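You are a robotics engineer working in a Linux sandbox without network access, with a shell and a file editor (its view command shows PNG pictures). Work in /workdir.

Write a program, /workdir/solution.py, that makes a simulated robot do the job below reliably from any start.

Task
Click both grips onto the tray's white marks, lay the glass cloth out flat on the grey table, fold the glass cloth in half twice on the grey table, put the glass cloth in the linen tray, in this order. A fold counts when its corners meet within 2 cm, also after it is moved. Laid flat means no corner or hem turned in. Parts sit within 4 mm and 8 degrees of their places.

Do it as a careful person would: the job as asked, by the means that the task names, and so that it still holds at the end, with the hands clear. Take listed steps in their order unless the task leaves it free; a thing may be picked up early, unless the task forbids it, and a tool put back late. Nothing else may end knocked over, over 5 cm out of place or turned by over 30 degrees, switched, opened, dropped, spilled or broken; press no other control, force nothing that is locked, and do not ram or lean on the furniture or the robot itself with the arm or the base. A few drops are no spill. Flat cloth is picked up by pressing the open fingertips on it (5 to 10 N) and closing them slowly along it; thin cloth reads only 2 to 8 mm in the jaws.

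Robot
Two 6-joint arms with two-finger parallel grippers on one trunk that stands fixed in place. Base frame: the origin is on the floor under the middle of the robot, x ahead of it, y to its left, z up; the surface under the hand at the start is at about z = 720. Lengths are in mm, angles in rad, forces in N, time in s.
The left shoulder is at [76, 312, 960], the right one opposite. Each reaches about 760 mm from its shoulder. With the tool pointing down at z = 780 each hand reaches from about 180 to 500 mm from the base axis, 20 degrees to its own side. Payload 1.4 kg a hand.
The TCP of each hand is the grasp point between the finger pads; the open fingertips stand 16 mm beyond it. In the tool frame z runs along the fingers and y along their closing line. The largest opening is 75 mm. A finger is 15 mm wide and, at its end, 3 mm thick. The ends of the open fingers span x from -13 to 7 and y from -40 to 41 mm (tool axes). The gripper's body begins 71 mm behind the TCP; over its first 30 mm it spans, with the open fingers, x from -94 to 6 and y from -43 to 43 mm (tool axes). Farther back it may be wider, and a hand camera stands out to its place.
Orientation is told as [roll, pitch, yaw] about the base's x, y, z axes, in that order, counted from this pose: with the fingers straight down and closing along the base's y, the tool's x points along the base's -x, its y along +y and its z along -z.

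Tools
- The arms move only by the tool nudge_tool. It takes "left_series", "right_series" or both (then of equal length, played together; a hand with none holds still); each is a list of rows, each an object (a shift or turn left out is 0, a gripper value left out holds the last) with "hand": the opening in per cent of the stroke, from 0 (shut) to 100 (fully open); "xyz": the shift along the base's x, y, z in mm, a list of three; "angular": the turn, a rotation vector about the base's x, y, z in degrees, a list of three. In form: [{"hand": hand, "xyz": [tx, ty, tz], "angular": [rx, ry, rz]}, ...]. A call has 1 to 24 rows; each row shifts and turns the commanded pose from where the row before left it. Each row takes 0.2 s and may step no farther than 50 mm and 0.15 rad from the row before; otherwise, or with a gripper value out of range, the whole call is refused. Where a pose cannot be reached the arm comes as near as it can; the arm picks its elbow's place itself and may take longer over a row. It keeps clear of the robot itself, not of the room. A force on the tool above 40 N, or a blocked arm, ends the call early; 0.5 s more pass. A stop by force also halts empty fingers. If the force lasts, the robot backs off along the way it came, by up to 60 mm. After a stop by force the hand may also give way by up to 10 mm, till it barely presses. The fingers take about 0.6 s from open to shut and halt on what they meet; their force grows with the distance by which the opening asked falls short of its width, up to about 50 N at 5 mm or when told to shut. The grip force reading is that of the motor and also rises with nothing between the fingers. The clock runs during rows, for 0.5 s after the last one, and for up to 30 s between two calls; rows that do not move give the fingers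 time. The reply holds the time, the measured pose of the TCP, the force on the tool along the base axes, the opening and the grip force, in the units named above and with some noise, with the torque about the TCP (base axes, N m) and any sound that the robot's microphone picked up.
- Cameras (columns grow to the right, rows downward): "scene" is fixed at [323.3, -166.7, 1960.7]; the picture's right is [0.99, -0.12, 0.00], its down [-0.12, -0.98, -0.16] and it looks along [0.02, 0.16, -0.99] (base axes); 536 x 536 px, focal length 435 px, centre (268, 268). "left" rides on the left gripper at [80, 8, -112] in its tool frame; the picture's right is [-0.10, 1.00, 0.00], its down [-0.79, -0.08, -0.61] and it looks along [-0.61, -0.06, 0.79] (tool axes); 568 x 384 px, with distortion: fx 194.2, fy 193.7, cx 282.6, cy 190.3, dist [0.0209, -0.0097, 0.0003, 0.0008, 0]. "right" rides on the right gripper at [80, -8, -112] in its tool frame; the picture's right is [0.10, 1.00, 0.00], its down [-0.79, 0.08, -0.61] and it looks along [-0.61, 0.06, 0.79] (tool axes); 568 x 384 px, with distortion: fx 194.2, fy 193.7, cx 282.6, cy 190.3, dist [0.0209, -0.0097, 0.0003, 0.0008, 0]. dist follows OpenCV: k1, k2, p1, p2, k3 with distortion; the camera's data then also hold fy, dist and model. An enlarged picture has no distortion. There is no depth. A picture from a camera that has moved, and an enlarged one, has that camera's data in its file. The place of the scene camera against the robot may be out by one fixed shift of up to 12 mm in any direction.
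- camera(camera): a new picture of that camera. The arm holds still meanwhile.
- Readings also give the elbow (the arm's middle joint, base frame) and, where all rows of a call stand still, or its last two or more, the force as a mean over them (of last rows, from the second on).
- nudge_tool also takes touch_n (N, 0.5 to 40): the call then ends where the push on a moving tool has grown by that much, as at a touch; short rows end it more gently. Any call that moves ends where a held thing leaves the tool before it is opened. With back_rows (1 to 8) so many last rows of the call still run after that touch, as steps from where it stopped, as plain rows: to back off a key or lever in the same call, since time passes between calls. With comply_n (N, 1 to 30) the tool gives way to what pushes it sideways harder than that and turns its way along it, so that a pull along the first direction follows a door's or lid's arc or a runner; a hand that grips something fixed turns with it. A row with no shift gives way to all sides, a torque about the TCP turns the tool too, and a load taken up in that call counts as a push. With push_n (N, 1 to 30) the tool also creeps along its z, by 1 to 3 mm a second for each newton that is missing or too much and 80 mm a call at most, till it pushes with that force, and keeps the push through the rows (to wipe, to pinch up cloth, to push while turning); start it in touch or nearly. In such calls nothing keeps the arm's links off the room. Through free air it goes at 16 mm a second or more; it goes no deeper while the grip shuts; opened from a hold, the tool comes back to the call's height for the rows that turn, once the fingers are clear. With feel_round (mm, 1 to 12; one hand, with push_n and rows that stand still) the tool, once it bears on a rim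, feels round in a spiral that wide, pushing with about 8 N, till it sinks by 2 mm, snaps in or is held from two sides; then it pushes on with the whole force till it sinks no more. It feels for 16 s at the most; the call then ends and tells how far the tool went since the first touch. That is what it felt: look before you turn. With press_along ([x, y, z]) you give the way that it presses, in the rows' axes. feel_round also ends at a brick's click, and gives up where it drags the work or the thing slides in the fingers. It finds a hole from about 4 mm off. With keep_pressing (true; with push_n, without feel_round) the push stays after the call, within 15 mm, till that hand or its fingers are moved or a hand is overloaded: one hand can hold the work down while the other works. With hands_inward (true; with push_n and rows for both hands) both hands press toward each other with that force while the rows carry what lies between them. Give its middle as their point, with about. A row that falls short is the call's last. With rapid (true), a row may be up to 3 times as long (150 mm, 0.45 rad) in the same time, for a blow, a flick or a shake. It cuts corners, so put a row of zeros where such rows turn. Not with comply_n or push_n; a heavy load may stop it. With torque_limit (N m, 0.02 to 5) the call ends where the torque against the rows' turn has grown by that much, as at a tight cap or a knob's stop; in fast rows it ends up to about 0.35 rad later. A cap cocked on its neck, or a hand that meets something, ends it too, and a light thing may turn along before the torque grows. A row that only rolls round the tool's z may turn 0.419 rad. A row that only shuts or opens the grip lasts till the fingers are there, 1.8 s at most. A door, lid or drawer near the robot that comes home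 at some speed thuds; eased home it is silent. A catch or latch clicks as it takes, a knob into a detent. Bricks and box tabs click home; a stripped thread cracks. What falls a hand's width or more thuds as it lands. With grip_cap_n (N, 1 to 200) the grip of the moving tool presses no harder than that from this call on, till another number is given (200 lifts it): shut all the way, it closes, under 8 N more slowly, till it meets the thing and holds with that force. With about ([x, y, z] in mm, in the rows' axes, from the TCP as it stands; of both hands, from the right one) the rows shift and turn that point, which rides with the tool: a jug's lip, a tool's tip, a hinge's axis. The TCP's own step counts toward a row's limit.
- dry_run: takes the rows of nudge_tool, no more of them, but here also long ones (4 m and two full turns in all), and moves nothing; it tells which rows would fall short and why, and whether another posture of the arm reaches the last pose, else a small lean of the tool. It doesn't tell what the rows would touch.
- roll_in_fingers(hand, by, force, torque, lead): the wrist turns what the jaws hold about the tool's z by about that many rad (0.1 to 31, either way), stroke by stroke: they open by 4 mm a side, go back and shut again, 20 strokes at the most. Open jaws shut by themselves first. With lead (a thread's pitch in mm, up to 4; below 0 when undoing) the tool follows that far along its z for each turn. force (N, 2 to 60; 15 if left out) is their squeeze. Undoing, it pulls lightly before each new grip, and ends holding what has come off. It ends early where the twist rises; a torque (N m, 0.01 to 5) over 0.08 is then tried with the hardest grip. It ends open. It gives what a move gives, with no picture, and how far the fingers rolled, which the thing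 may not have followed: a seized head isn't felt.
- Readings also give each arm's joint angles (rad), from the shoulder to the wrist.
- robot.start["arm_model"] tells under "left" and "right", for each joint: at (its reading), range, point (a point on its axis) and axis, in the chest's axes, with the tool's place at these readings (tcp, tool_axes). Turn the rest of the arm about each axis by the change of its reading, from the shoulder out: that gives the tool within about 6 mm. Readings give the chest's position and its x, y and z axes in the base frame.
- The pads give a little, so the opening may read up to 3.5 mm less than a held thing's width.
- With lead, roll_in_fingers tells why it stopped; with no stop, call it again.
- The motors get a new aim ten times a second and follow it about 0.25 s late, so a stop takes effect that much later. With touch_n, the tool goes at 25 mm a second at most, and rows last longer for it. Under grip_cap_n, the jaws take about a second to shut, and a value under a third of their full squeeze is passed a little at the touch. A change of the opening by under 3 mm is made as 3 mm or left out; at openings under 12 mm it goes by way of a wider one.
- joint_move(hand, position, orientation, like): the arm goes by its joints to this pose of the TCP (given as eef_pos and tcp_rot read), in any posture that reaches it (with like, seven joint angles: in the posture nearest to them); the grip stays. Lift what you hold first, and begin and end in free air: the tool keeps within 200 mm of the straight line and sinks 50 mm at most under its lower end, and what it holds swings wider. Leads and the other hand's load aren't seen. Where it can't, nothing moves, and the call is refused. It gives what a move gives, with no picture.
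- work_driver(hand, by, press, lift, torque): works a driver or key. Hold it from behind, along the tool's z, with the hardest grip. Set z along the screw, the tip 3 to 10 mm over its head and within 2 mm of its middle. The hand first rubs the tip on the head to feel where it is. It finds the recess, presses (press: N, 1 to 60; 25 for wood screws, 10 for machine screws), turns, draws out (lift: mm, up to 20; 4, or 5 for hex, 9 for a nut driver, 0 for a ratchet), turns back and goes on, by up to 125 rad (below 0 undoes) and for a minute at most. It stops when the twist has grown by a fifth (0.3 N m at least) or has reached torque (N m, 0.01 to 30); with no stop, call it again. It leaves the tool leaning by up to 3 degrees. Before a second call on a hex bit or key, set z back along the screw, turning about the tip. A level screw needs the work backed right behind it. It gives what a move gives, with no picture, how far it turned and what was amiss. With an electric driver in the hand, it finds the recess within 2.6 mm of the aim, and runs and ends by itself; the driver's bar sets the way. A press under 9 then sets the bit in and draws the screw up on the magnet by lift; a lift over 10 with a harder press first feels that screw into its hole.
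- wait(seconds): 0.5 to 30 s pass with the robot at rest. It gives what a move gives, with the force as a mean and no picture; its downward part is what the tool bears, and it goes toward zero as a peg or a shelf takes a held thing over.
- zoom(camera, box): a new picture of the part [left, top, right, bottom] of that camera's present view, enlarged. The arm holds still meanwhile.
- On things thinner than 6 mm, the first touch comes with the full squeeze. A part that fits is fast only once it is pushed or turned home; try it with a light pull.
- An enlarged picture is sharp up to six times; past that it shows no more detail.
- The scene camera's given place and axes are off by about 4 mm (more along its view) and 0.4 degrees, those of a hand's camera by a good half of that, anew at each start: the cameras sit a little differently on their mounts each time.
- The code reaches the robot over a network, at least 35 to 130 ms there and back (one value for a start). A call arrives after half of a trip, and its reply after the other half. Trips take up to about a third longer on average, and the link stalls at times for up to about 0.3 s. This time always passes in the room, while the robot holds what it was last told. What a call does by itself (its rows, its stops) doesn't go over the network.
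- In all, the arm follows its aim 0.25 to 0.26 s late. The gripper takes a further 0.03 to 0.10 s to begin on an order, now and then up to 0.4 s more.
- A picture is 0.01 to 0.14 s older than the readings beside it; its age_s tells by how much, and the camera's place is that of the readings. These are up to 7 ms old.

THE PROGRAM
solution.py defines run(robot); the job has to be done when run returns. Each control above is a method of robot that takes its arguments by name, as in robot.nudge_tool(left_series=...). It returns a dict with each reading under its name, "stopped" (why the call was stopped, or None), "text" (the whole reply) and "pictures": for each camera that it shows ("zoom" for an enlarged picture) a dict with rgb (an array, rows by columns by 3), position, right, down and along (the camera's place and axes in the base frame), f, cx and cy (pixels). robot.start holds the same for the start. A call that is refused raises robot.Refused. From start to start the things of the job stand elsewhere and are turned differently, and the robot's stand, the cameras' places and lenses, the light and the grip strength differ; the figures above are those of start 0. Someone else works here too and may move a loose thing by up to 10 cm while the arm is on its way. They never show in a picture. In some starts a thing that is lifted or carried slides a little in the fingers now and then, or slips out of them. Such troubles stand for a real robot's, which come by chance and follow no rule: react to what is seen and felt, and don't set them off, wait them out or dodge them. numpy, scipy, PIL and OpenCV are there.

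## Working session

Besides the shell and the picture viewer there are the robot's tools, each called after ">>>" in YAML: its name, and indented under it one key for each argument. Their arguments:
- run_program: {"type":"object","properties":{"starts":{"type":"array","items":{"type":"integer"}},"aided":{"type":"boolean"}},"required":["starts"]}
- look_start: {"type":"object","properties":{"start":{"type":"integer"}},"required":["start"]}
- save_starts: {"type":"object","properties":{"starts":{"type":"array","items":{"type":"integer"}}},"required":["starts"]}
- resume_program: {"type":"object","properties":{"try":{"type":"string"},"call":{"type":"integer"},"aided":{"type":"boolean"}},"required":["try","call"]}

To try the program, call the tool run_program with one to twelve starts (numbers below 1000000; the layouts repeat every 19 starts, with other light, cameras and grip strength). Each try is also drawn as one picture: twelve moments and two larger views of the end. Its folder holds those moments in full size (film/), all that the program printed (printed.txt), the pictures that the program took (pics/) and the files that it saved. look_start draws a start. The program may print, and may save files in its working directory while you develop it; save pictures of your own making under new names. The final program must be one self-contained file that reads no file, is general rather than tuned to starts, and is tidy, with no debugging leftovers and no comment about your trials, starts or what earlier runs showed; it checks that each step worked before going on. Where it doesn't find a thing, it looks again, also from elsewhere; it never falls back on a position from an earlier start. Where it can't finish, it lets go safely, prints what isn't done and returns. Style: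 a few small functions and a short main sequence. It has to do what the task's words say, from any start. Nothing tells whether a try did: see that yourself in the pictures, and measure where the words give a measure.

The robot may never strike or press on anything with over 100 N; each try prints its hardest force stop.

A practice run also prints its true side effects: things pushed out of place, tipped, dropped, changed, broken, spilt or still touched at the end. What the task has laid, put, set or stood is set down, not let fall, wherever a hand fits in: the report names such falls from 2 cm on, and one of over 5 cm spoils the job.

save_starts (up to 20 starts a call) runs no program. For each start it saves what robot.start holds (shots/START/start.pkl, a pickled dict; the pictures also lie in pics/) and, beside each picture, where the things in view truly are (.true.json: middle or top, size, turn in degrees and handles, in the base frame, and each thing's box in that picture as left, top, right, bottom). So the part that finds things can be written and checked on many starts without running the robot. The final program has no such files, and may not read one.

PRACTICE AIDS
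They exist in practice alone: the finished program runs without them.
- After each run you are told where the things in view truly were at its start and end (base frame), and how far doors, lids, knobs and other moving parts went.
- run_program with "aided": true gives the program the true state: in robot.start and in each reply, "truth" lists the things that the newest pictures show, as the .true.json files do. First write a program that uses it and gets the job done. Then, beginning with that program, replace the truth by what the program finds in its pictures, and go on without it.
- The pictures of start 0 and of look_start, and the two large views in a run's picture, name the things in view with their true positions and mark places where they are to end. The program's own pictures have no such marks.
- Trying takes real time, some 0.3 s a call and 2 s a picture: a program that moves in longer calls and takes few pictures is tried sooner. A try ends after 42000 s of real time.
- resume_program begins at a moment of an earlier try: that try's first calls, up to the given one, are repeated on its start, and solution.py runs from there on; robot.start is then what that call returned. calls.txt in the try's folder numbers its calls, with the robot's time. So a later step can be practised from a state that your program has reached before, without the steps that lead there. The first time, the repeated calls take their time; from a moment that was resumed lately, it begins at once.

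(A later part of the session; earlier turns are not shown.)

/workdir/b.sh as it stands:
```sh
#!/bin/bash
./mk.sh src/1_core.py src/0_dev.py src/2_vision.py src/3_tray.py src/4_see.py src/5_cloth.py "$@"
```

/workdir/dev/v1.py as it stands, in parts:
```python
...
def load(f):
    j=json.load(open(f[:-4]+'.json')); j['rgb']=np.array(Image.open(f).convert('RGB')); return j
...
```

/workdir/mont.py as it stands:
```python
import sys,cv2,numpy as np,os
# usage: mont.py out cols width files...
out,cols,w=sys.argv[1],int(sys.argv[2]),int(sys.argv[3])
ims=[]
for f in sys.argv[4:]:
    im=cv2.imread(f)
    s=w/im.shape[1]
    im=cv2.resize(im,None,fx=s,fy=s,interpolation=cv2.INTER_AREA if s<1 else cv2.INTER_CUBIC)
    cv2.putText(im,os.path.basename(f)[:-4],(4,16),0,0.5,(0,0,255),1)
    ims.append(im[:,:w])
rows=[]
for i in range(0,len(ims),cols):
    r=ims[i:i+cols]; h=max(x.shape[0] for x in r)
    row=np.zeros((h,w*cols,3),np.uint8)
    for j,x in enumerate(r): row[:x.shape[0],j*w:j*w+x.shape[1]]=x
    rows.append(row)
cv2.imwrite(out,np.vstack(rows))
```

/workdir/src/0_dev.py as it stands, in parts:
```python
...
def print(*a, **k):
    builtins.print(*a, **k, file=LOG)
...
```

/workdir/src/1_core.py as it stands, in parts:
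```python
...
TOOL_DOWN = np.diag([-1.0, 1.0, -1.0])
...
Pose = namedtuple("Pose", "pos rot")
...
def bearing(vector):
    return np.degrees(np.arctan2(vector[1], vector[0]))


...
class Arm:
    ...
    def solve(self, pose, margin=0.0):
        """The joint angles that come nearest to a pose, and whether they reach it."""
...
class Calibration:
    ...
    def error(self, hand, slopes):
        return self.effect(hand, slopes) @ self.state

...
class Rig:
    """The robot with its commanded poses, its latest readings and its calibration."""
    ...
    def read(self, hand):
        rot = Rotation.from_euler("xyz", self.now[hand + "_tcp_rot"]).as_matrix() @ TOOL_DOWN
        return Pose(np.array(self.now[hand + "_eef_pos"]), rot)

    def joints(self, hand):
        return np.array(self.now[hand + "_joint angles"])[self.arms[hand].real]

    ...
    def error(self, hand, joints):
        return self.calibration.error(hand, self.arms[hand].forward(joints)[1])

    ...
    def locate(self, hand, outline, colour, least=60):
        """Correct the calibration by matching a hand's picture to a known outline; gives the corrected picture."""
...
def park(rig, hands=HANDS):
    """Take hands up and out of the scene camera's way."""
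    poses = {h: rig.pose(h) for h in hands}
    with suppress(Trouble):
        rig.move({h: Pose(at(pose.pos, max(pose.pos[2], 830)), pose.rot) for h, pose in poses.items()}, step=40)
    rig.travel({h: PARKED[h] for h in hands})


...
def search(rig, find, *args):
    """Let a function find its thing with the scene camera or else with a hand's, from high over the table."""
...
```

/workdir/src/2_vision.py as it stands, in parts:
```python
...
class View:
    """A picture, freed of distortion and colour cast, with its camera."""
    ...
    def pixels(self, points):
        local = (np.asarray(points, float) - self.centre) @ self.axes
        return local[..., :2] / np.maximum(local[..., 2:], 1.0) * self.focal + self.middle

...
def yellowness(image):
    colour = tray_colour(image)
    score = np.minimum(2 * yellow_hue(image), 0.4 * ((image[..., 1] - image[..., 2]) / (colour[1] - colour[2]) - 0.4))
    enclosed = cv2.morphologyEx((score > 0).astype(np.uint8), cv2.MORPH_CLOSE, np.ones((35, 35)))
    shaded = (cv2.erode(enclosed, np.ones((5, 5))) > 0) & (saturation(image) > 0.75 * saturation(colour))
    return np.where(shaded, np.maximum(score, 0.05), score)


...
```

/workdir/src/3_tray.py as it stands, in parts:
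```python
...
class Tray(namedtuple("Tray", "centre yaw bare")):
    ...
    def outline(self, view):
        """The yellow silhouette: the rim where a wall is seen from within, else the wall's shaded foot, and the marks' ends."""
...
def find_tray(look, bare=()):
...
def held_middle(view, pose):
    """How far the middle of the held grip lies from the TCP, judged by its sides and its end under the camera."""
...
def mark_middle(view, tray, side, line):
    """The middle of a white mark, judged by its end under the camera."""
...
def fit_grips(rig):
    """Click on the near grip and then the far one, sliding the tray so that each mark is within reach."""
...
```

>>> resume_program:
  try: "210_start555"
  call: 44
  aided: true

```text
start 555: the program ran to its end; ended at 40 s after 1 calls; force stops 0; side effects: none; picture: runs/217_start555/film.png
truly, at the start (base frame, mm): linen tray middle [390.0, 259.0, 740.0], turned -89.0 degrees; tray grip middle [339.0, 278.0, 736.0], turned -89.0 degrees; tray grip middle [440.0, 240.0, 736.0], turned -89.0 degrees; glass cloth middle [439.0, -268.0, 738.0], its own corners [[384.0, -154.0, 721.0], [526.0, -178.0, 721.0], [432.0, -300.0, 743.0], [275.0, -360.0, 722.0]], 30% lying open; grey table top [547.0, -61.0, 720.0], turned -90.0 degrees; linen tray top [390.0, 259.0, 725.0], turned 1.0 degrees
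truly, at the end (base frame, mm): linen tray middle [426.0, 262.0, 740.0], turned -90.0 degrees; tray grip middle [357.0, 282.0, 732.0], turned -90.0 degrees; tray grip middle [476.0, 242.0, 736.0], turned -90.0 degrees; glass cloth middle [439.0, -268.0, 738.0], its own corners [[384.0, -154.0, 721.0], [526.0, -178.0, 721.0], [432.0, -300.0, 743.0], [275.0, -360.0, 722.0]], 30% lying open; grey table top [547.0, -61.0, 720.0], turned -90.0 degrees; linen tray top [426.0, 262.0, 725.0], turned 0.0 degrees
39.8 [246.9, 264.2, 785.1] [0.046, -0.026, 1.55] 0.0 [1.8, 0.0, 0.6] [-0.017, 0.079, 0.0, 2.627, 0.48, 1.599, 1.532]
[([426.0, 262.0, 740.0], -90.0, 0, [720.0, 760.0]), ([357.0, 282.0, 732.0], -90.0, 90, [725.0, 739.0]), ([476.0, 242.0, 736.0], -90.0, 0, [725.0, 747.0])]
```

>>> resume_program:
  try: "210_start555"
  call: 41
  aided: true

```text
start 555: the program ran to its end; ended at 37 s after 1 calls; force stops 0; side effects: linen grip0 is still touched; picture: runs/218_start555/film.png
truly, at the start (base frame, mm): linen tray middle [390.0, 259.0, 740.0], turned -89.0 degrees; tray grip middle [339.0, 278.0, 736.0], turned -89.0 degrees; tray grip middle [440.0, 240.0, 736.0], turned -89.0 degrees; glass cloth middle [439.0, -268.0, 738.0], its own corners [[384.0, -154.0, 721.0], [526.0, -178.0, 721.0], [432.0, -300.0, 743.0], [275.0, -360.0, 722.0]], 30% lying open; grey table top [547.0, -61.0, 720.0], turned -90.0 degrees; linen tray top [390.0, 259.0, 725.0], turned 1.0 degrees
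truly, at the end (base frame, mm): linen tray middle [426.0, 262.0, 740.0], turned -90.0 degrees; tray grip middle [258.0, 263.0, 776.0], turned -91.0 degrees; tray grip middle [476.0, 242.0, 736.0], turned -90.0 degrees; glass cloth middle [439.0, -268.0, 738.0], its own corners [[384.0, -154.0, 721.0], [526.0, -178.0, 721.0], [432.0, -300.0, 743.0], [275.0, -360.0, 722.0]], 30% lying open; grey table top [547.0, -61.0, 720.0], turned -90.0 degrees; linen tray top [426.0, 262.0, 725.0], turned 0.0 degrees
37.4 [258.6, 265.8, 787.5] [-0.014, -0.024, 1.572] 13.2 [3.7, -1.5, 0.7] [-0.03, 0.056, 0.0, 2.635, 0.436, 1.593, 1.543]
[([426.0, 262.0, 740.0], -90.0, 0, [720.0, 760.0]), ([258.0, 263.0, 776.0], -91.0, 0, [765.0, 787.0]), ([476.0, 242.0, 736.0], -90.0, 0, [725.0, 747.0])]
```

>>> resume_program:
  try: "210_start555"
  call: 42
  aided: true

```text
start 555: the program ran to its end; ended at 38 s after 1 calls; force stops 0; side effects: linen grip0 is still touched; picture: runs/219_start555/film.png
truly, at the start (base frame, mm): linen tray middle [390.0, 259.0, 740.0], turned -89.0 degrees; tray grip middle [339.0, 278.0, 736.0], turned -89.0 degrees; tray grip middle [440.0, 240.0, 736.0], turned -89.0 degrees; glass cloth middle [439.0, -268.0, 738.0], its own corners [[384.0, -154.0, 721.0], [526.0, -178.0, 721.0], [432.0, -300.0, 743.0], [275.0, -360.0, 722.0]], 30% lying open; grey table top [547.0, -61.0, 720.0], turned -90.0 degrees; linen tray top [390.0, 259.0, 725.0], turned 1.0 degrees
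truly, at the end (base frame, mm): linen tray middle [426.0, 262.0, 740.0], turned -90.0 degrees; tray grip middle [254.0, 263.0, 776.0], turned -91.0 degrees; tray grip middle [476.0, 242.0, 736.0], turned -90.0 degrees; glass cloth middle [439.0, -268.0, 738.0], its own corners [[384.0, -154.0, 721.0], [526.0, -178.0, 721.0], [432.0, -300.0, 743.0], [275.0, -360.0, 722.0]], 30% lying open; grey table top [547.0, -61.0, 720.0], turned -90.0 degrees; linen tray top [426.0, 262.0, 725.0], turned 0.0 degrees
38.1 [254.7, 266.0, 787.3] [0.005, -0.028, 1.565] 13.2 [3.6, -0.4, -0.2] [-0.026, 0.059, 0.0, 2.634, 0.454, 1.599, 1.539]
[([426.0, 262.0, 740.0], -90.0, 0, [720.0, 760.0]), ([254.0, 263.0, 776.0], -91.0, 1, [765.0, 787.0]), ([476.0, 242.0, 736.0], -90.0, 0, [725.0, 747.0])]
```

>>> resume_program:
  try: "210_start555"
  call: 43
  aided: true

```text
start 555: the program ran to its end; ended at 39 s after 1 calls; force stops 0; side effects: linen grip0 is still touched; picture: runs/220_start555/film.png
truly, at the start (base frame, mm): linen tray middle [390.0, 259.0, 740.0], turned -89.0 degrees; tray grip middle [339.0, 278.0, 736.0], turned -89.0 degrees; tray grip middle [440.0, 240.0, 736.0], turned -89.0 degrees; glass cloth middle [439.0, -268.0, 738.0], its own corners [[384.0, -154.0, 721.0], [526.0, -178.0, 721.0], [432.0, -300.0, 743.0], [275.0, -360.0, 722.0]], 30% lying open; grey table top [547.0, -61.0, 720.0], turned -90.0 degrees; linen tray top [390.0, 259.0, 725.0], turned 1.0 degrees
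truly, at the end (base frame, mm): linen tray middle [426.0, 262.0, 740.0], turned -90.0 degrees; tray grip middle [251.0, 263.0, 773.0], turned -91.0 degrees; tray grip middle [476.0, 242.0, 736.0], turned -90.0 degrees; glass cloth middle [439.0, -268.0, 738.0], its own corners [[384.0, -154.0, 721.0], [526.0, -178.0, 721.0], [432.0, -300.0, 743.0], [275.0, -360.0, 722.0]], 30% lying open; grey table top [547.0, -61.0, 720.0], turned -90.0 degrees; linen tray top [426.0, 262.0, 725.0], turned 0.0 degrees
38.9 [251.2, 265.3, 786.2] [0.019, -0.026, 1.56] 13.2 [0.1, 0.2, 1.3] [-0.024, 0.066, 0.0, 2.634, 0.463, 1.597, 1.536]
[([426.0, 262.0, 740.0], -90.0, 0, [720.0, 760.0]), ([251.0, 263.0, 773.0], -91.0, 3, [760.0, 786.0]), ([476.0, 242.0, 736.0], -90.0, 0, [725.0, 747.0])]
```

>>> resume_program:
  try: "210_start555"
  call: 45
  aided: true

```text
start 555: the program ran to its end; ended at 40 s after 1 calls; force stops 0; side effects: none; picture: runs/221_start555/film.png
truly, at the start (base frame, mm): linen tray middle [390.0, 259.0, 740.0], turned -89.0 degrees; tray grip middle [339.0, 278.0, 736.0], turned -89.0 degrees; tray grip middle [440.0, 240.0, 736.0], turned -89.0 degrees; glass cloth middle [439.0, -268.0, 738.0], its own corners [[384.0, -154.0, 721.0], [526.0, -178.0, 721.0], [432.0, -300.0, 743.0], [275.0, -360.0, 722.0]], 30% lying open; grey table top [547.0, -61.0, 720.0], turned -90.0 degrees; linen tray top [390.0, 259.0, 725.0], turned 1.0 degrees
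truly, at the end (base frame, mm): linen tray middle [426.0, 262.0, 740.0], turned -90.0 degrees; tray grip middle [357.0, 282.0, 732.0], turned -90.0 degrees; tray grip middle [476.0, 242.0, 736.0], turned -90.0 degrees; glass cloth middle [439.0, -268.0, 738.0], its own corners [[384.0, -154.0, 721.0], [526.0, -178.0, 721.0], [432.0, -300.0, 743.0], [275.0, -360.0, 722.0]], 30% lying open; grey table top [547.0, -61.0, 720.0], turned -90.0 degrees; linen tray top [426.0, 262.0, 725.0], turned 0.0 degrees
39.9 [247.2, 264.0, 785.5] [0.045, -0.026, 1.548] 0.0 [0.7, -0.2, -0.7] [-0.017, 0.079, 0.0, 2.627, 0.48, 1.599, 1.532]
[([426.0, 262.0, 740.0], -90.0, 0, [720.0, 760.0]), ([357.0, 282.0, 732.0], -90.0, 90, [725.0, 739.0]), ([476.0, 242.0, 736.0], -90.0, 0, [725.0, 747.0])]
```

```bash
cd /workdir && cat runs/210_start555/pics/052_left.json; echo; cat runs/210_start555/pics/045_left.json; python3 -c "
import pickle,glob
s=pickle.load(open(sorted(glob.glob('shots/*/start.pkl'))[0],'rb')); print(s['arm_model']['left'])"
```

```text
{"position": [256.7, 183.7, 899.4], "right": [-0.9946, 0.0939, -0.0439], "down": [0.0451, 0.7731, 0.6325], "along": [0.0933, 0.6271, -0.7732], "f": 194.2, "cx": 282.6, "cy": 190.3, "fy": 193.7, "dist": [0.0209, -0.0097, 0.0003, 0.0008, 0], "model": "radial", "age_s": 0.052}
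{"position": [299.3, 184.2, 901.9], "right": [-0.9958, 0.0904, -0.0145], "down": [0.0612, 0.7752, 0.6288], "along": [0.0681, 0.6252, -0.7775], "f": 194.2, "cx": 282.6, "cy": 190.3, "fy": 193.7, "dist": [0.0209, -0.0097, 0.0003, 0.0008, 0], "model": "radial", "age_s": 0.046}{'at': [-0.63687, 0.42324, 0.0, 1.45281, 1.25786, 1.58284, -0.636], 'range': [[-2.58309, 3.01942], [-1.53589, 2.05949], [0.0, 0.0], [0.03491, 3.05433], [-1.53589, 1.53589], [0.03491, 3.10669], [-2.05949, 2.05949]], 'point': [[60.0, 300.0, -40.9], [76.1, 311.9, 0.0], [76.1, 311.9, 0.0], [163.3, 376.4, 240.7], [365.6, 526.0, 224.3], [397.8, 549.9, 150.6], [366.0, 526.9, 115.0]], 'axis': [[0.0, 0.0, -1.0], [-0.5947, 0.804, 0.0], [0.0, 0.0, 0.0], [-0.5947, 0.804, 0.0], [-0.5947, 0.804, 0.0], [0.8039, 0.5947, 0.0077], [0.001, -0.0142, 0.9999]], 'slides': [False, False, False, False, False, False, False], 'tcp': [321.9, 528.7, -16.0], 'tool_axes': [[-1.0, -0.0009, 0.001], [-0.0009, 0.9999, 0.0142], [-0.001, 0.0142, -0.9999]]}
```

```bash
cd /workdir && cat > dev/v6.py <<'EOF'
import sys,glob,json,pickle,numpy as np,cv2
from PIL import Image
sys.path.insert(0,'/workdir')
import importlib
S=importlib.import_module(sys.argv[2] if len(sys.argv)>2 else 'final_v4')
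from scipy.spatial.transform import Rotation
np.set_printoptions(precision=1,suppress=True,linewidth=200)
def load(f):
    j=json.load(open(f[:-4]+'.json')); j['rgb']=np.array(Image.open(f).convert('RGB')); return j
d=sys.argv[1]
st=pickle.load(open('shots/555/start.pkl','rb'))
class R:
    start=st
    def camera(s,camera): return {'pictures':{camera:s.pic}}
r=R(); rig=S.Rig(r)
p0=st['pictures']['left']; t0=rig.read('left')
A0=np.array([p0['right'],p0['down'],p0['along']]).T
relR=t0.rot.T@A0; relp=t0.rot.T@(np.array(p0['position'])-t0.pos)
def goto(n):
    p=load(f'{d}/pics/{n:03d}_left.png'); r.pic=p
    A=np.array([p['right'],p['down'],p['along']]).T; rot=Rotation.from_matrix(A@relR.T).as_matrix(); pos=np.array(p['position'])-rot@relp
    j=np.zeros(7); j[rig.arms['left'].real]=rig.arms['left'].solve(S.Pose(pos,rot))[0]
    rig.now={**rig.now,'left_eef_pos':pos,'left_tcp_rot':Rotation.from_matrix(rot@S.TOOL_DOWN.T).as_euler('xyz'),'left_joint angles':j}
def tray(n):
    vs=iter([S.View(load(f'{d}/pics/{k:03d}_zoom.png'),rig.cast) for k in (n,n+1)])
    return S.find_tray(lambda c,h: next(vs),[-1,1])
al=S.align
def spy(*a):
    o=al(*a)
    if len(o[0])==6: print('   align',o[0][:3],np.degrees(o[0][3:]),o[2],'/',len(a[0]),'chi',round(o[0]@np.linalg.solve(a[3],o[0]),1))
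    return o
S.align=spy
for n,tn,w in ((10,5,34),(33,28,60),(36,28,60),(45,28,13),(52,28,13)):
    t=tray(tn); goto(n); rig.now['left_grip_width']=w
    if n==52: t=t._replace(bare=[1])
    v=rig.locate('left',t.outline,S.yellowness); e=rig.error('left',rig.joints('left'))
    print(n,rig.read('left').pos,'err',e[:3],np.degrees(e[3:]))
    im=v.image.copy(); im[S.yellowness(v.image)>0]*=0.7
    for q in v.pixels(t.outline(v)[0]):
        if 0<=q[0]<567 and 0<=q[1]<383: im[int(q[1]+.5),int(q[0]+.5)]=(255,0,0)
    cv2.imwrite(f'/tmp/l{n}.png',np.clip(im[:,:,::-1],0,255).astype(np.uint8))
    if n==45:
        pose=rig.pose('left'); line=S.bearing(-pose.rot[:,0])
        print('   mark',S.mark_middle(v,t,-1,line),'held',S.held_middle(v,pose))
EOF
```

```text
(no output)
```

>>> save_starts:
  starts: [555]

```text
shots/555: start.pkl, pics/000_scene.true.json, pics/000_right.true.json, pics/000_left.true.json
```

```bash
cd /workdir && python3 dev/v6.py runs/210_start555 && python3 mont.py m.png 2 568 /tmp/l33.png /tmp/l36.png /tmp/l45.png /tmp/l52.png
```

```text
   align [ 3.  -7.7 -1.2] [-1.3  1.1 -0.6] 441 / 778 chi 1.4
   align [ 3.1 -7.5 -1.5] [-1.4  1.2 -0.7] 440 / 778 chi 0.8
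10 [312.6 379.4 825.6] err [ 3.  -7.7 -1.2] [-1.3  1.1 -0.6]
   align [ 1.6  1.9 -1.4] [-0.2 -0.1  0.2] 254 / 901 chi 1.1
   align [ 2.   3.5 -1.4] [-0.3  0.  -0. ] 265 / 901 chi 0.5
33 [378.5 289.5 848.7] err [ 3.5 -5.2 -2.2] [-1.2  1.3 -0.3]
   align [ 0.7  0.6 -0.5] [-0.  -0.1 -0. ] 189 / 817 chi 0.7
   align [ 0.8  1.7 -0.8] [ 0.1 -0.  -0.3] 194 / 817 chi 0.1
36 [378.  288.9 804.5] err [ 3.8 -4.6 -2.5] [-1.3  1.2 -0.4]
   align [ 1.6 -0.1 -0.3] [-0.1  0.4  0.4] 250 / 759 chi 3.8
   align [ 1.7  2.9 -2. ] [ 0.2  0.2 -0.2] 264 / 759 chi 0.6
45 [309.  266.  791.6] err [ 5.1 -4.5 -2.2] [-1.3  1.7  0.1]
   mark [267.  257.7 760. ] held [-3.5 -3.   0. ]
   align [ 3.1 -0.5  0.8] [-0.2 -0.4  0.1] 258 / 558 chi 1.8
   align [ 3.5  0.8 -1.1] [ 0.4 -0.6 -0.3] 258 / 558 chi 0.2
52 [269.9 265.8 789.6] err [ 8.2 -5.3 -1.1] [-1.5  1.2  0.1]
```

View /workdir/m.png

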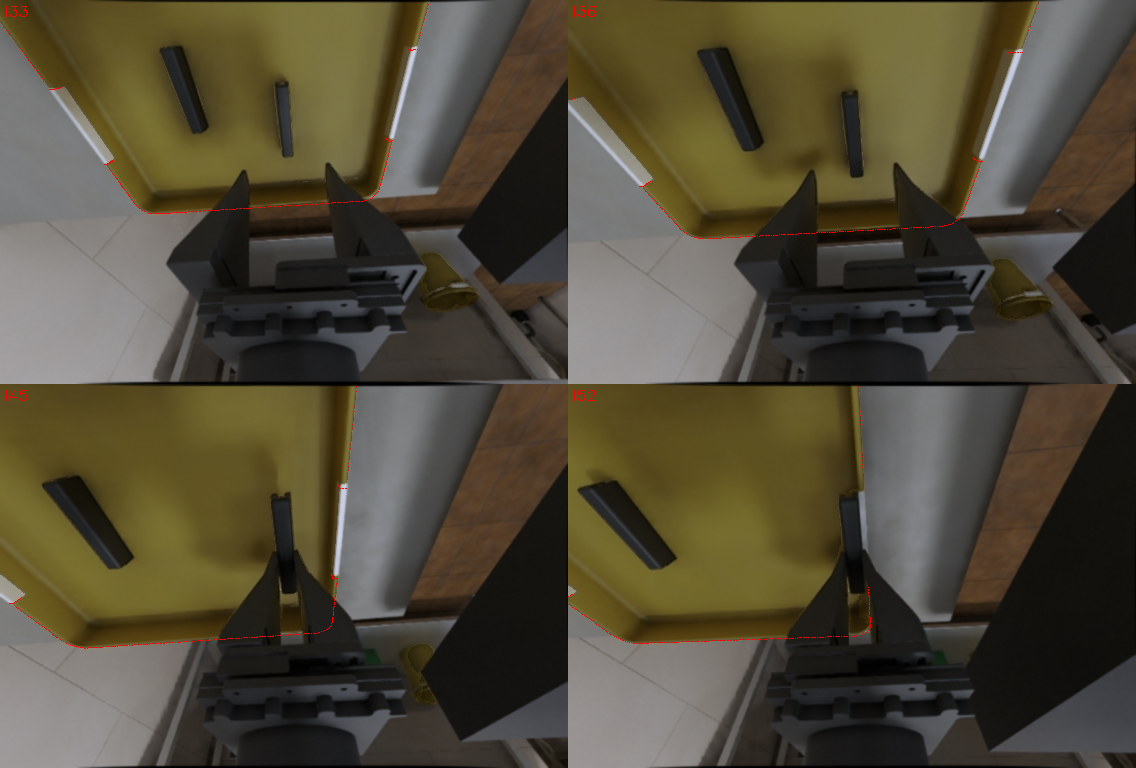

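```bash
cd /workdir && cat > dev/v7.py <<'EOF'

class Loud:
    def __init__(self, robot, rig): self._r, self._rig = robot, rig
    def __getattr__(self, name): return getattr(self._r, name)
    def nudge_tool(self, **k):
        r = self._r.nudge_tool(**k)
        print("        call", r["t"], "aim", self._rig.aim["left"].pos, "read", np.array(r["left_eef_pos"]), "F", np.array(r["left_contact_force"]), "w", r["left_grip_width"], "j", r["left_joint angles"])
        return r

def run(robot):
    np.set_printoptions(precision=1, suppress=True, linewidth=200)
    rig = Rig(robot)
    rig.robot = Loud(rig.robot, rig)
    park(rig)
    search(rig, find_tray)
    fit_grips(rig)
EOF
./b.sh dev/v7.py
```

```text
built
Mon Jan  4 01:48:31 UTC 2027
```

>>> run_program:
  starts: [555]
  aided: true

```text
start 555: the program ran to its end; ended at 106 s after 110 calls; force stops 0; side effects: none; picture: runs/223_start555/film.png
truly, at the start (base frame, mm): linen tray middle [390.0, 259.0, 740.0], turned -89.0 degrees; tray grip middle [339.0, 278.0, 736.0], turned -89.0 degrees; tray grip middle [440.0, 240.0, 736.0], turned -89.0 degrees; glass cloth middle [439.0, -268.0, 738.0], its own corners [[384.0, -154.0, 721.0], [526.0, -178.0, 721.0], [432.0, -300.0, 743.0], [275.0, -360.0, 722.0]], 30% lying open; grey table top [547.0, -61.0, 720.0], turned -90.0 degrees; linen tray top [390.0, 259.0, 725.0], turned 1.0 degrees
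truly, at the end (base frame, mm): linen tray middle [394.0, 262.0, 740.0], turned -89.0 degrees; tray grip middle [231.0, 260.0, 759.0], turned -90.0 degrees; tray grip middle [557.0, 264.0, 759.0], turned -89.0 degrees; glass cloth middle [439.0, -268.0, 738.0], its own corners [[384.0, -154.0, 721.0], [526.0, -178.0, 721.0], [432.0, -300.0, 743.0], [275.0, -360.0, 722.0]], 30% lying open; grey table top [547.0, -61.0, 720.0], turned -90.0 degrees; linen tray top [394.0, 262.0, 725.0], turned 1.0 degrees
```

```bash
cd /workdir && cut -c1-210 runs/222_start555/log.txt | sed -n 25,95p
```

```text
cut: runs/222_start555/log.txt: No such file or directory
```

```bash
cd /workdir && ls -d runs/21[0-9]_start555 runs/22*; cut -c1-210 runs/223_start555/log.txt | sed -n 18,100p
```

```text
runs/210_start555
runs/211_start555
runs/212_start555
runs/213_start555
runs/214_start555
runs/215_start555
runs/216_start555
runs/217_start555
runs/218_start555
runs/219_start555
runs/220_start555
runs/221_start555
runs/223_start555
        call 16.1 aim [347.2 388.  775.1] read [340.2 387.  770.9] F [-2.6 -0.2 -4.9] w 3.7 j [-0.276, 0.401, 0.0, 2.248, 0.311, 1.546, -0.264]
        call 16.9 aim [350.7 388.3 777.3] read [340.2 387.  771.4] F [-0.4 -0.8 -3. ] w 3.7 j [-0.278, 0.403, 0.0, 2.244, 0.316, 1.546, -0.255]
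   slid [312.1 379.6 764. ] -> [347.1 379.6 764. ] t=16.9 left [343.2 379.2 770. ] lag [-10.5  -1.3  -5.9] [ 0.2  2.2 -2. ] F [-0.4 -0.8 -3. ] w 3.7
        call 17.6 aim [350.7 388.3 766.3] read [346.7 387.5 767. ] F [-1.9 -0.1  2.2] w 4.0 j [-0.276, 0.419, 0.0, 2.244, 0.276, 1.545, -0.243]
   set t=17.6 left [349.7 379.7 765.5] lag [-4.  -0.8  0.7] [ 0.3  0.8 -1.2] F [-1.9 -0.1  2.2] w 4.0
        call 18.4 aim [346.7 387.5 769. ] read [346.5 388.  767.5] F [ 4.8  0.2 -4.9] w 3.7 j [-0.276, 0.417, 0.0, 2.244, 0.278, 1.543, -0.257]
        call 19.4 aim [346.7 387.5 769. ] read [346.4 387.5 767.3] F [ 0.1 -0.3 -1.6] w 39.7 j [-0.274, 0.419, 0.0, 2.244, 0.279, 1.545, -0.251]
        call 20.3 aim [352.7 388.4 835.4] read [351.2 386.8 833.6] F [ 5.   2.  -1.5] w 39.7 j [-0.272, 0.246, 0.0, 2.145, 0.539, 1.543, -0.227]
        call 22.6 aim [161.8 528.8 960.6] read [162.  527.3 960.5] F [0.  0.  1.6] w 39.7 j [-1.052, 0.04, 0.0, 1.861, 1.223, 1.585, -0.518]
   tray [423.6 259.4] -0.42 [([420.0, 261.0, 740.0], 0.0)]
   TRUE grip  in tray [-50.  20.] [725.0, 747.0] yaw 0.0 tilt 0 tray [420.0, 261.0] 0.0
   TRUE grip  in tray [ 50. -21.] [725.0, 747.0] yaw 0.0 tilt 0 tray [420.0, 261.0] 0.0
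      grip [373.2 280.5 736. ] 15.1 76.6 89.6 0.14 1.0
      grip [474.7 239.6 736. ] 18.6 73.9 88.0 0.07 0.97
        call 24.4 aim [161.8 528.8 960.6] read [161.5 527.4 961.5] F [-0.7 -0.2 -1.3] w 59.8 j [-1.052, 0.04, 0.0, 1.857, 1.225, 1.588, -0.515]
        call 26.7 aim [371.1 287.4 845.5] read [371.5 287.3 848.3] F [-3.1 -0.7 -0.8] w 59.8 j [-0.093, 0.257, 0.0, 2.077, 0.777, 1.585, 1.478]
   locate#2 left chg [ 2.   1.6 -1.9] [-0.1 -0.1 -0. ] err [ 2.1 -7.  -0.7] [-1.1  1.4 -0.5] sd [0.9 1.  0.6] [0.2 0.2 0.2] fit 251 / 889 chi 1.3
        call 28.2 aim [369.6 285.9 802.4] read [370.7 286.6 804.5] F [0.1 0.6 0.9] w 59.8 j [-0.089, 0.358, 0.0, 2.149, 0.611, 1.59, 1.482]
   locate#3 left chg [ 0.2  1.3 -0.2] [0.1 0.  0.1] err [ 3.6 -5.4 -2.5] [-1.2  1.2 -0.6] sd [0.9 0.8 0.6] [0.3 0.3 0.2] fit 183 / 819 chi 0.8
      grip [372.6 279.5 736. ] 13.3 80.0 90.0 0.14 1.02
        call 29.3 aim [369.6 285.9 802.4] read [370.5 286.8 803.8] F [-0.4  0.7  0.8] w 41.8 j [-0.089, 0.358, 0.0, 2.152, 0.604, 1.588, 1.48]
        call 30.3 aim [369.2 283.5 773.5] read [369.9 284.6 776.1] F [-2.2  0.6  1.8] w 41.8 j [-0.082, 0.433, 0.0, 2.187, 0.497, 1.588, 1.494]
        call 31.1 aim [368.5 282.6 771.3] read [369.4 283.  773.6] F [0.  1.7 1.2] w 41.8 j [-0.079, 0.44, 0.0, 2.19, 0.487, 1.588, 1.497]
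        call 32.0 aim [368.8 282.6 745.2] read [369.9 282.2 746.9] F [-2.3  0.5  2.4] w 41.8 j [-0.075, 0.525, 0.0, 2.206, 0.386, 1.588, 1.501]
        call 33.0 aim [368.8 282.6 745.2] read [370.  282.7 746.7] F [1.4 0.2 0.7] w 13.4 j [-0.077, 0.524, 0.0, 2.21, 0.382, 1.588, 1.501]
        call 34.2 aim [368.3 282.6 789.3] read [367.3 281.7 789. ] F [ 0.2  0.7 -1.6] w 13.4 j [-0.075, 0.391, 0.0, 2.18, 0.55, 1.588, 1.501]
        call 35.6 aim [302.3 264.1 791. ] read [301.9 264.7 791.9] F [ 4.7 -0.2 -2.2] w 13.4 j [-0.024, 0.182, 0.0, 2.461, 0.48, 1.588, 1.546]
   locate#4 left chg [ 2.  -0.6 -0.2] [-0.2  0.4  0.4] err [ 3.4 -3.9 -2.1] [-1.   1.3 -0.5] sd [0.5 1.1 1. ] [0.4 0.2 0.3] fit 247 / 730 chi 4.5
      mark -2.4 0.51 1.08
      held 1.2 2.9 width 13.5 0.0
        call 36.9 aim [258.2 261.7 788.8] read [256.7 261.8 788.8] F [ 2.5  0.8 -1.1] w 13.4 j [-0.017, 0.04, 0.0, 2.649, 0.429, 1.587, 1.546]
   locate#5 left chg [ 0.3 -0.3  0.2] [-0.1  0.1  0.1] err [ 5.3 -4.8 -1.9] [-1.2  1.7 -0.1] sd [0.5 1.3 1.1] [0.4 0.2 0.3] fit 246 / 505 chi 0.3
        call 37.8 aim [257.9 262.2 785.5] read [257.9 262.7 786.5] F [-0.8 -1.4  2.8] w 13.4 j [-0.019, 0.045, 0.0, 2.658, 0.405, 1.587, 1.546]
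        call 38.6 aim [258.  261.9 784.8] read [258.1 261.7 786.2] F [-0.3  0.9 -0.1] w 13.3 j [-0.01, 0.045, 0.0, 2.658, 0.407, 1.593, 1.553]
   TRUE grip over in tray [-162.   -0.] [764.0, 786.0] yaw -1.0 tilt 1 tray [420.0, 261.0] 0.0
        call 39.6 aim [255.3 263.6 771.9] read [256.8 262.8 772.9] F [-0.6  0.3  1.2] w 13.3 j [-0.009, 0.105, 0.0, 2.676, 0.332, 1.602, 1.555]
      in 0 2 [-1.3  0.5  3.1]
        call 40.8 aim [245.8 269.4 760.1] read [256.7 263.6 769.5] F [ 0.   1.3 10.8] w 13.4 j [-0.005, 0.124, 0.0, 2.676, 0.318, 1.609, 1.557]
   note: 40.8 ['heard: snap']
      press -0.5 9 [-1.5  1.3 -0.3] 10.8
        call 41.5 aim [256.7 263.6 771.5] read [256.7 263.3 770.6] F [ 2.1  0.9 -2.7] w 13.3 j [-0.009, 0.119, 0.0, 2.676, 0.323, 1.604, 1.555]
        call 42.5 aim [256.7 263.6 771.5] read [255.5 263.6 771.7] F [ 0.9  0.4 -0.7] w 40.3 j [-0.009, 0.113, 0.0, 2.674, 0.335, 1.607, 1.555]
        call 43.7 aim [255.  263.2 830.8] read [253.5 265.6 829.9] F [-3.7 -0.7 -0.4] w 40.3 j [-0.016, -0.124, 0.0, 2.574, 0.675, 1.609, 1.548]
        call 45.9 aim [159.5 528.1 962.5] read [157.2 530.2 961.5] F [-2.8 -6.7 -2.7] w 40.3 j [-1.063, 0.026, 0.0, 1.871, 1.21, 1.597, -0.541]
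   tray [423.6 259.4] -0.42 [([420.0, 261.0, 740.0], 0.0)]
   TRUE grip  in tray [-163.    1.] [748.0, 770.0] yaw -1.0 tilt 0 tray [420.0, 261.0] 0.0
   TRUE grip  in tray [ 50. -21.] [725.0, 747.0] yaw 0.0 tilt 0 tray [420.0, 261.0] 0.0
        call 47.5 aim [159.5 528.1 962.5] read [157.9 529.8 961.2] F [ 0.1 -0.5 -0.6] w 34.3 j [-1.061, 0.028, 0.0, 1.869, 1.211, 1.595, -0.539]
        call 49.7 aim [338.2 388.3 827.5] read [338.3 388.6 829.1] F [-0.5  0.8  3.4] w 34.3 j [-0.281, 0.218, 0.0, 2.203, 0.515, 1.546, -0.286]
   locate#6 left chg [-2.4 -1.  -0.2] [-0.4  0.3 -0.6] err [ 6.3 -5.4 -3.7] [-1.6  1.4 -0.2] sd [0.5 0.5 1.3] [0.3 0.2 0.2] fit 403 / 675 chi 1.9
        call 50.6 aim [338.2 388.3 827.5] read [337.  388.5 828.9] F [-1.6  0.2  0. ] w 31.3 j [-0.281, 0.22, 0.0, 2.203, 0.518, 1.545, -0.286]
        call 51.8 aim [340.9 389.4 793.6] read [341.9 389.7 795.2] F [-1.1  1.1  1.3] w 31.3 j [-0.281, 0.318, 0.0, 2.241, 0.375, 1.546, -0.279]
        call 52.8 aim [341.1 389.5 767.6] read [342.4 390.7 769.2] F [-2.2 -0.5  2.1] w 31.3 j [-0.284, 0.4, 0.0, 2.265, 0.271, 1.545, -0.281]
        call 53.5 aim [339.9 388.4 766.4] read [340.  389.1 767.4] F [ 0.8  0.1 -0.3] w 31.3 j [-0.278, 0.398, 0.0, 2.278, 0.26, 1.555, -0.267]
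        call 54.5 aim [339.9 388.4 766.4] read [340.5 388.3 767.4] F [-0.5  0.7  1.3] w 3.7 j [-0.278, 0.398, 0.0, 2.278, 0.26, 1.548, -0.269]
        call 55.2 aim [339.8 388.4 777.4] read [338.1 388.5 772.4] F [ 2.2  0.6 -4.6] w 3.7 j [-0.279, 0.379, 0.0, 2.276, 0.284, 1.552, -0.269]
   lifted t=55.2 left [341.6 381.9 768.5] lag [-1.7  0.1 -5. ] [-0.1  0.2 -0. ] F [ 2.2  0.6 -4.6] w 3.7
        call 56.2 aim [319.7 388.8 774.3] read [320.9 388.5 772.4] F [ 2.7  0.5 -3.2] w 3.7 j [-0.295, 0.33, 0.0, 2.356, 0.248, 1.553, -0.272]
   slid [344.5 383.  764. ] -> [324.5 383.  764. ] t=56.2 left [324.5 381.6 768.6] lag [ 1.2 -0.3 -1.9] [-0.  -0.2  0.8] F [ 2.7  0.5 -3.2] w 3.7
        call 57.0 aim [319.8 388.8 763.3] read [320.8 388.9 767.1] F [-0.2 -0.1  1.8] w 3.7 j [-0.297, 0.346, 0.0, 2.361, 0.225, 1.553, -0.272]
   set t=57.0 left [324.3 382.  763.3] lag [1.  0.1 3.8] [-0.  -0.2  0.9] F [-0.2 -0.1  1.8] w 3.7
        call 57.8 aim [320.8 388.9 769.1] read [321.1 388.9 767.8] F [ 1.6  1.2 -6. ] w 3.7 j [-0.295, 0.344, 0.0, 2.361, 0.227, 1.553, -0.271]
        call 58.7 aim [320.8 388.9 769.1] read [320.2 388.5 767.6] F [ 0.7  0.5 -1.9] w 39.7 j [-0.295, 0.346, 0.0, 2.361, 0.229, 1.553, -0.271]
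        call 59.7 aim [318.5 387.2 832.3] read [317.3 387.8 830.2] F [-0.4 -0.6 -2.6] w 39.7 j [-0.297, 0.152, 0.0, 2.279, 0.51, 1.553, -0.271]
        call 61.9 aim [160.6 530.3 962.6] read [161.6 529.1 961.8] F [ 0.2 -0.9 -4.1] w 39.7 j [-1.047, 0.033, 0.0, 1.864, 1.215, 1.599, -0.52]
   tray [407.5 262.4] 0.83 [([404.0, 264.0, 740.0], 1.0)]
   TRUE grip  in tray [-163.    -0.2] [748.0, 770.0] yaw -1.0 tilt 0 tray [404.0, 264.0] 1.0
   TRUE grip  in tray [ 49.7 -19.9] [725.0, 747.0] yaw 0.0 tilt 0 tray [404.0, 264.0] 1.0
      grip [235.3 262.7 736. ] 20.6 80.6 89.9 0.07 1.01
      grip [461.2 243.5 736. ] 23.6 76.2 90.8 0.0 1.01
        call 63.6 aim [160.6 530.3 962.6] read [161.9 529.3 962.8] F [-0.1 -1.7 -1.7] w 59.8 j [-1.047, 0.028, 0.0, 1.862, 1.215, 1.599, -0.517]
        call 67.4 aim [457.1 245.  850.3] read [454.3 246.2 850.8] F [-5.6  1.3  0.4] w 59.8 j [0.253, 0.572, 0.0, 1.611, 0.916, 1.599, -1.286]
   locate#7 left chg [-0.5  2.9  0.6] [0.6 0.1 0.1] err [ 4.1 -1.5 -5.7] [-1.1  2.6 -0.6] sd [0.8 1.  0.5] [0.2 0.2 0.2] fit 241 / 623 chi 1.2
        call 68.9 aim [458.  242.  804.6] read [458.3 243.3 806.9] F [-1.7  0.6  0.2] w 59.8 j [0.257, 0.651, 0.0, 1.672, 0.77, 1.595, -1.29]
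   locate#8 left chg [0.2 0.9 0.2] [ 0.1 -0.   0. ] err [ 3.3  1.6 -5. ] [-0.4  2.8 -0.5] sd [0.8 0.7 0.6] [0.3 0.2 0.2] fit 184 / 613 chi 0.4
      grip [459.7 242.  736. ] 13.5 79.8 90.9 0.14 1.02
        call 70.0 aim [458.  242.  804.6] read [458.  243.2 806.7] F [-1.2  0.6  0.4] w 41.8 j [0.257, 0.651, 0.0, 1.672, 0.771, 1.595, -1.29]
        call 71.0 aim [456.5 239.5 775.4] read [456.5 241.  777.7] F [1.1 0.7 0.8] w 41.8 j [0.264, 0.709, 0.0, 1.705, 0.682, 1.595, -1.285]
        call 71.8 aim [456.4 238.  773.6] read [456.6 238.9 776.4] F [2.4 0.3 1.8] w 41.8 j [0.264, 0.71, 0.0, 1.707, 0.674, 1.585, -1.283]
        call 72.8 aim [456.6 237.9 747.6] read [458.5 239.7 750.6] F [-0.2  0.   1.9] w 41.8 j [0.262, 0.775, 0.0, 1.714, 0.604, 1.585, -1.283]
        call 73.5 aim [454.9 237.6 746.8] read [455.2 239.5 748.3] F [ 0.   0.2 -0.5] w 41.8 j [0.264, 0.773, 0.0, 1.728, 0.595, 1.585, -1.283]
        call 74.5 aim [454.9 237.6 746.8] read [454.1 239.5 748.5] F [-1.1  1.4  0.4] w 13.3 j [0.264, 0.775, 0.0, 1.726, 0.602, 1.583, -1.283]
        call 75.7 aim [454.6 237.7 790.9] read [451.9 239.3 788. ] F [ 5.1  0.3 -2.1] w 13.8 j [0.267, 0.686, 0.0, 1.696, 0.73, 1.587, -1.279]
```

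```bash
cd /workdir && ls runs/223_start555/pics/*left.png | head -8; python3 - <<'EOF'
import cv2,glob,numpy as np
fs=['runs/210_start555/pics/045_left.png','runs/210_start555/pics/052_left.png']+sorted(glob.glob('runs/223_start555/pics/*left.png'))[4:6]
ims=[cv2.resize((255*(cv2.imread(f)[80:240,235:345]/255.)**0.6).astype(np.uint8),None,fx=4,fy=4,interpolation=cv2.INTER_CUBIC) for f in fs]
cv2.imwrite('m.png',np.hstack(ims))
EOF
```

```text
runs/223_start555/pics/000_left.png
runs/223_start555/pics/010_left.png
runs/223_start555/pics/033_left.png
runs/223_start555/pics/036_left.png
runs/223_start555/pics/045_left.png
runs/223_start555/pics/047_left.png
runs/223_start555/pics/050_left.png
runs/223_start555/pics/063_left.png
```

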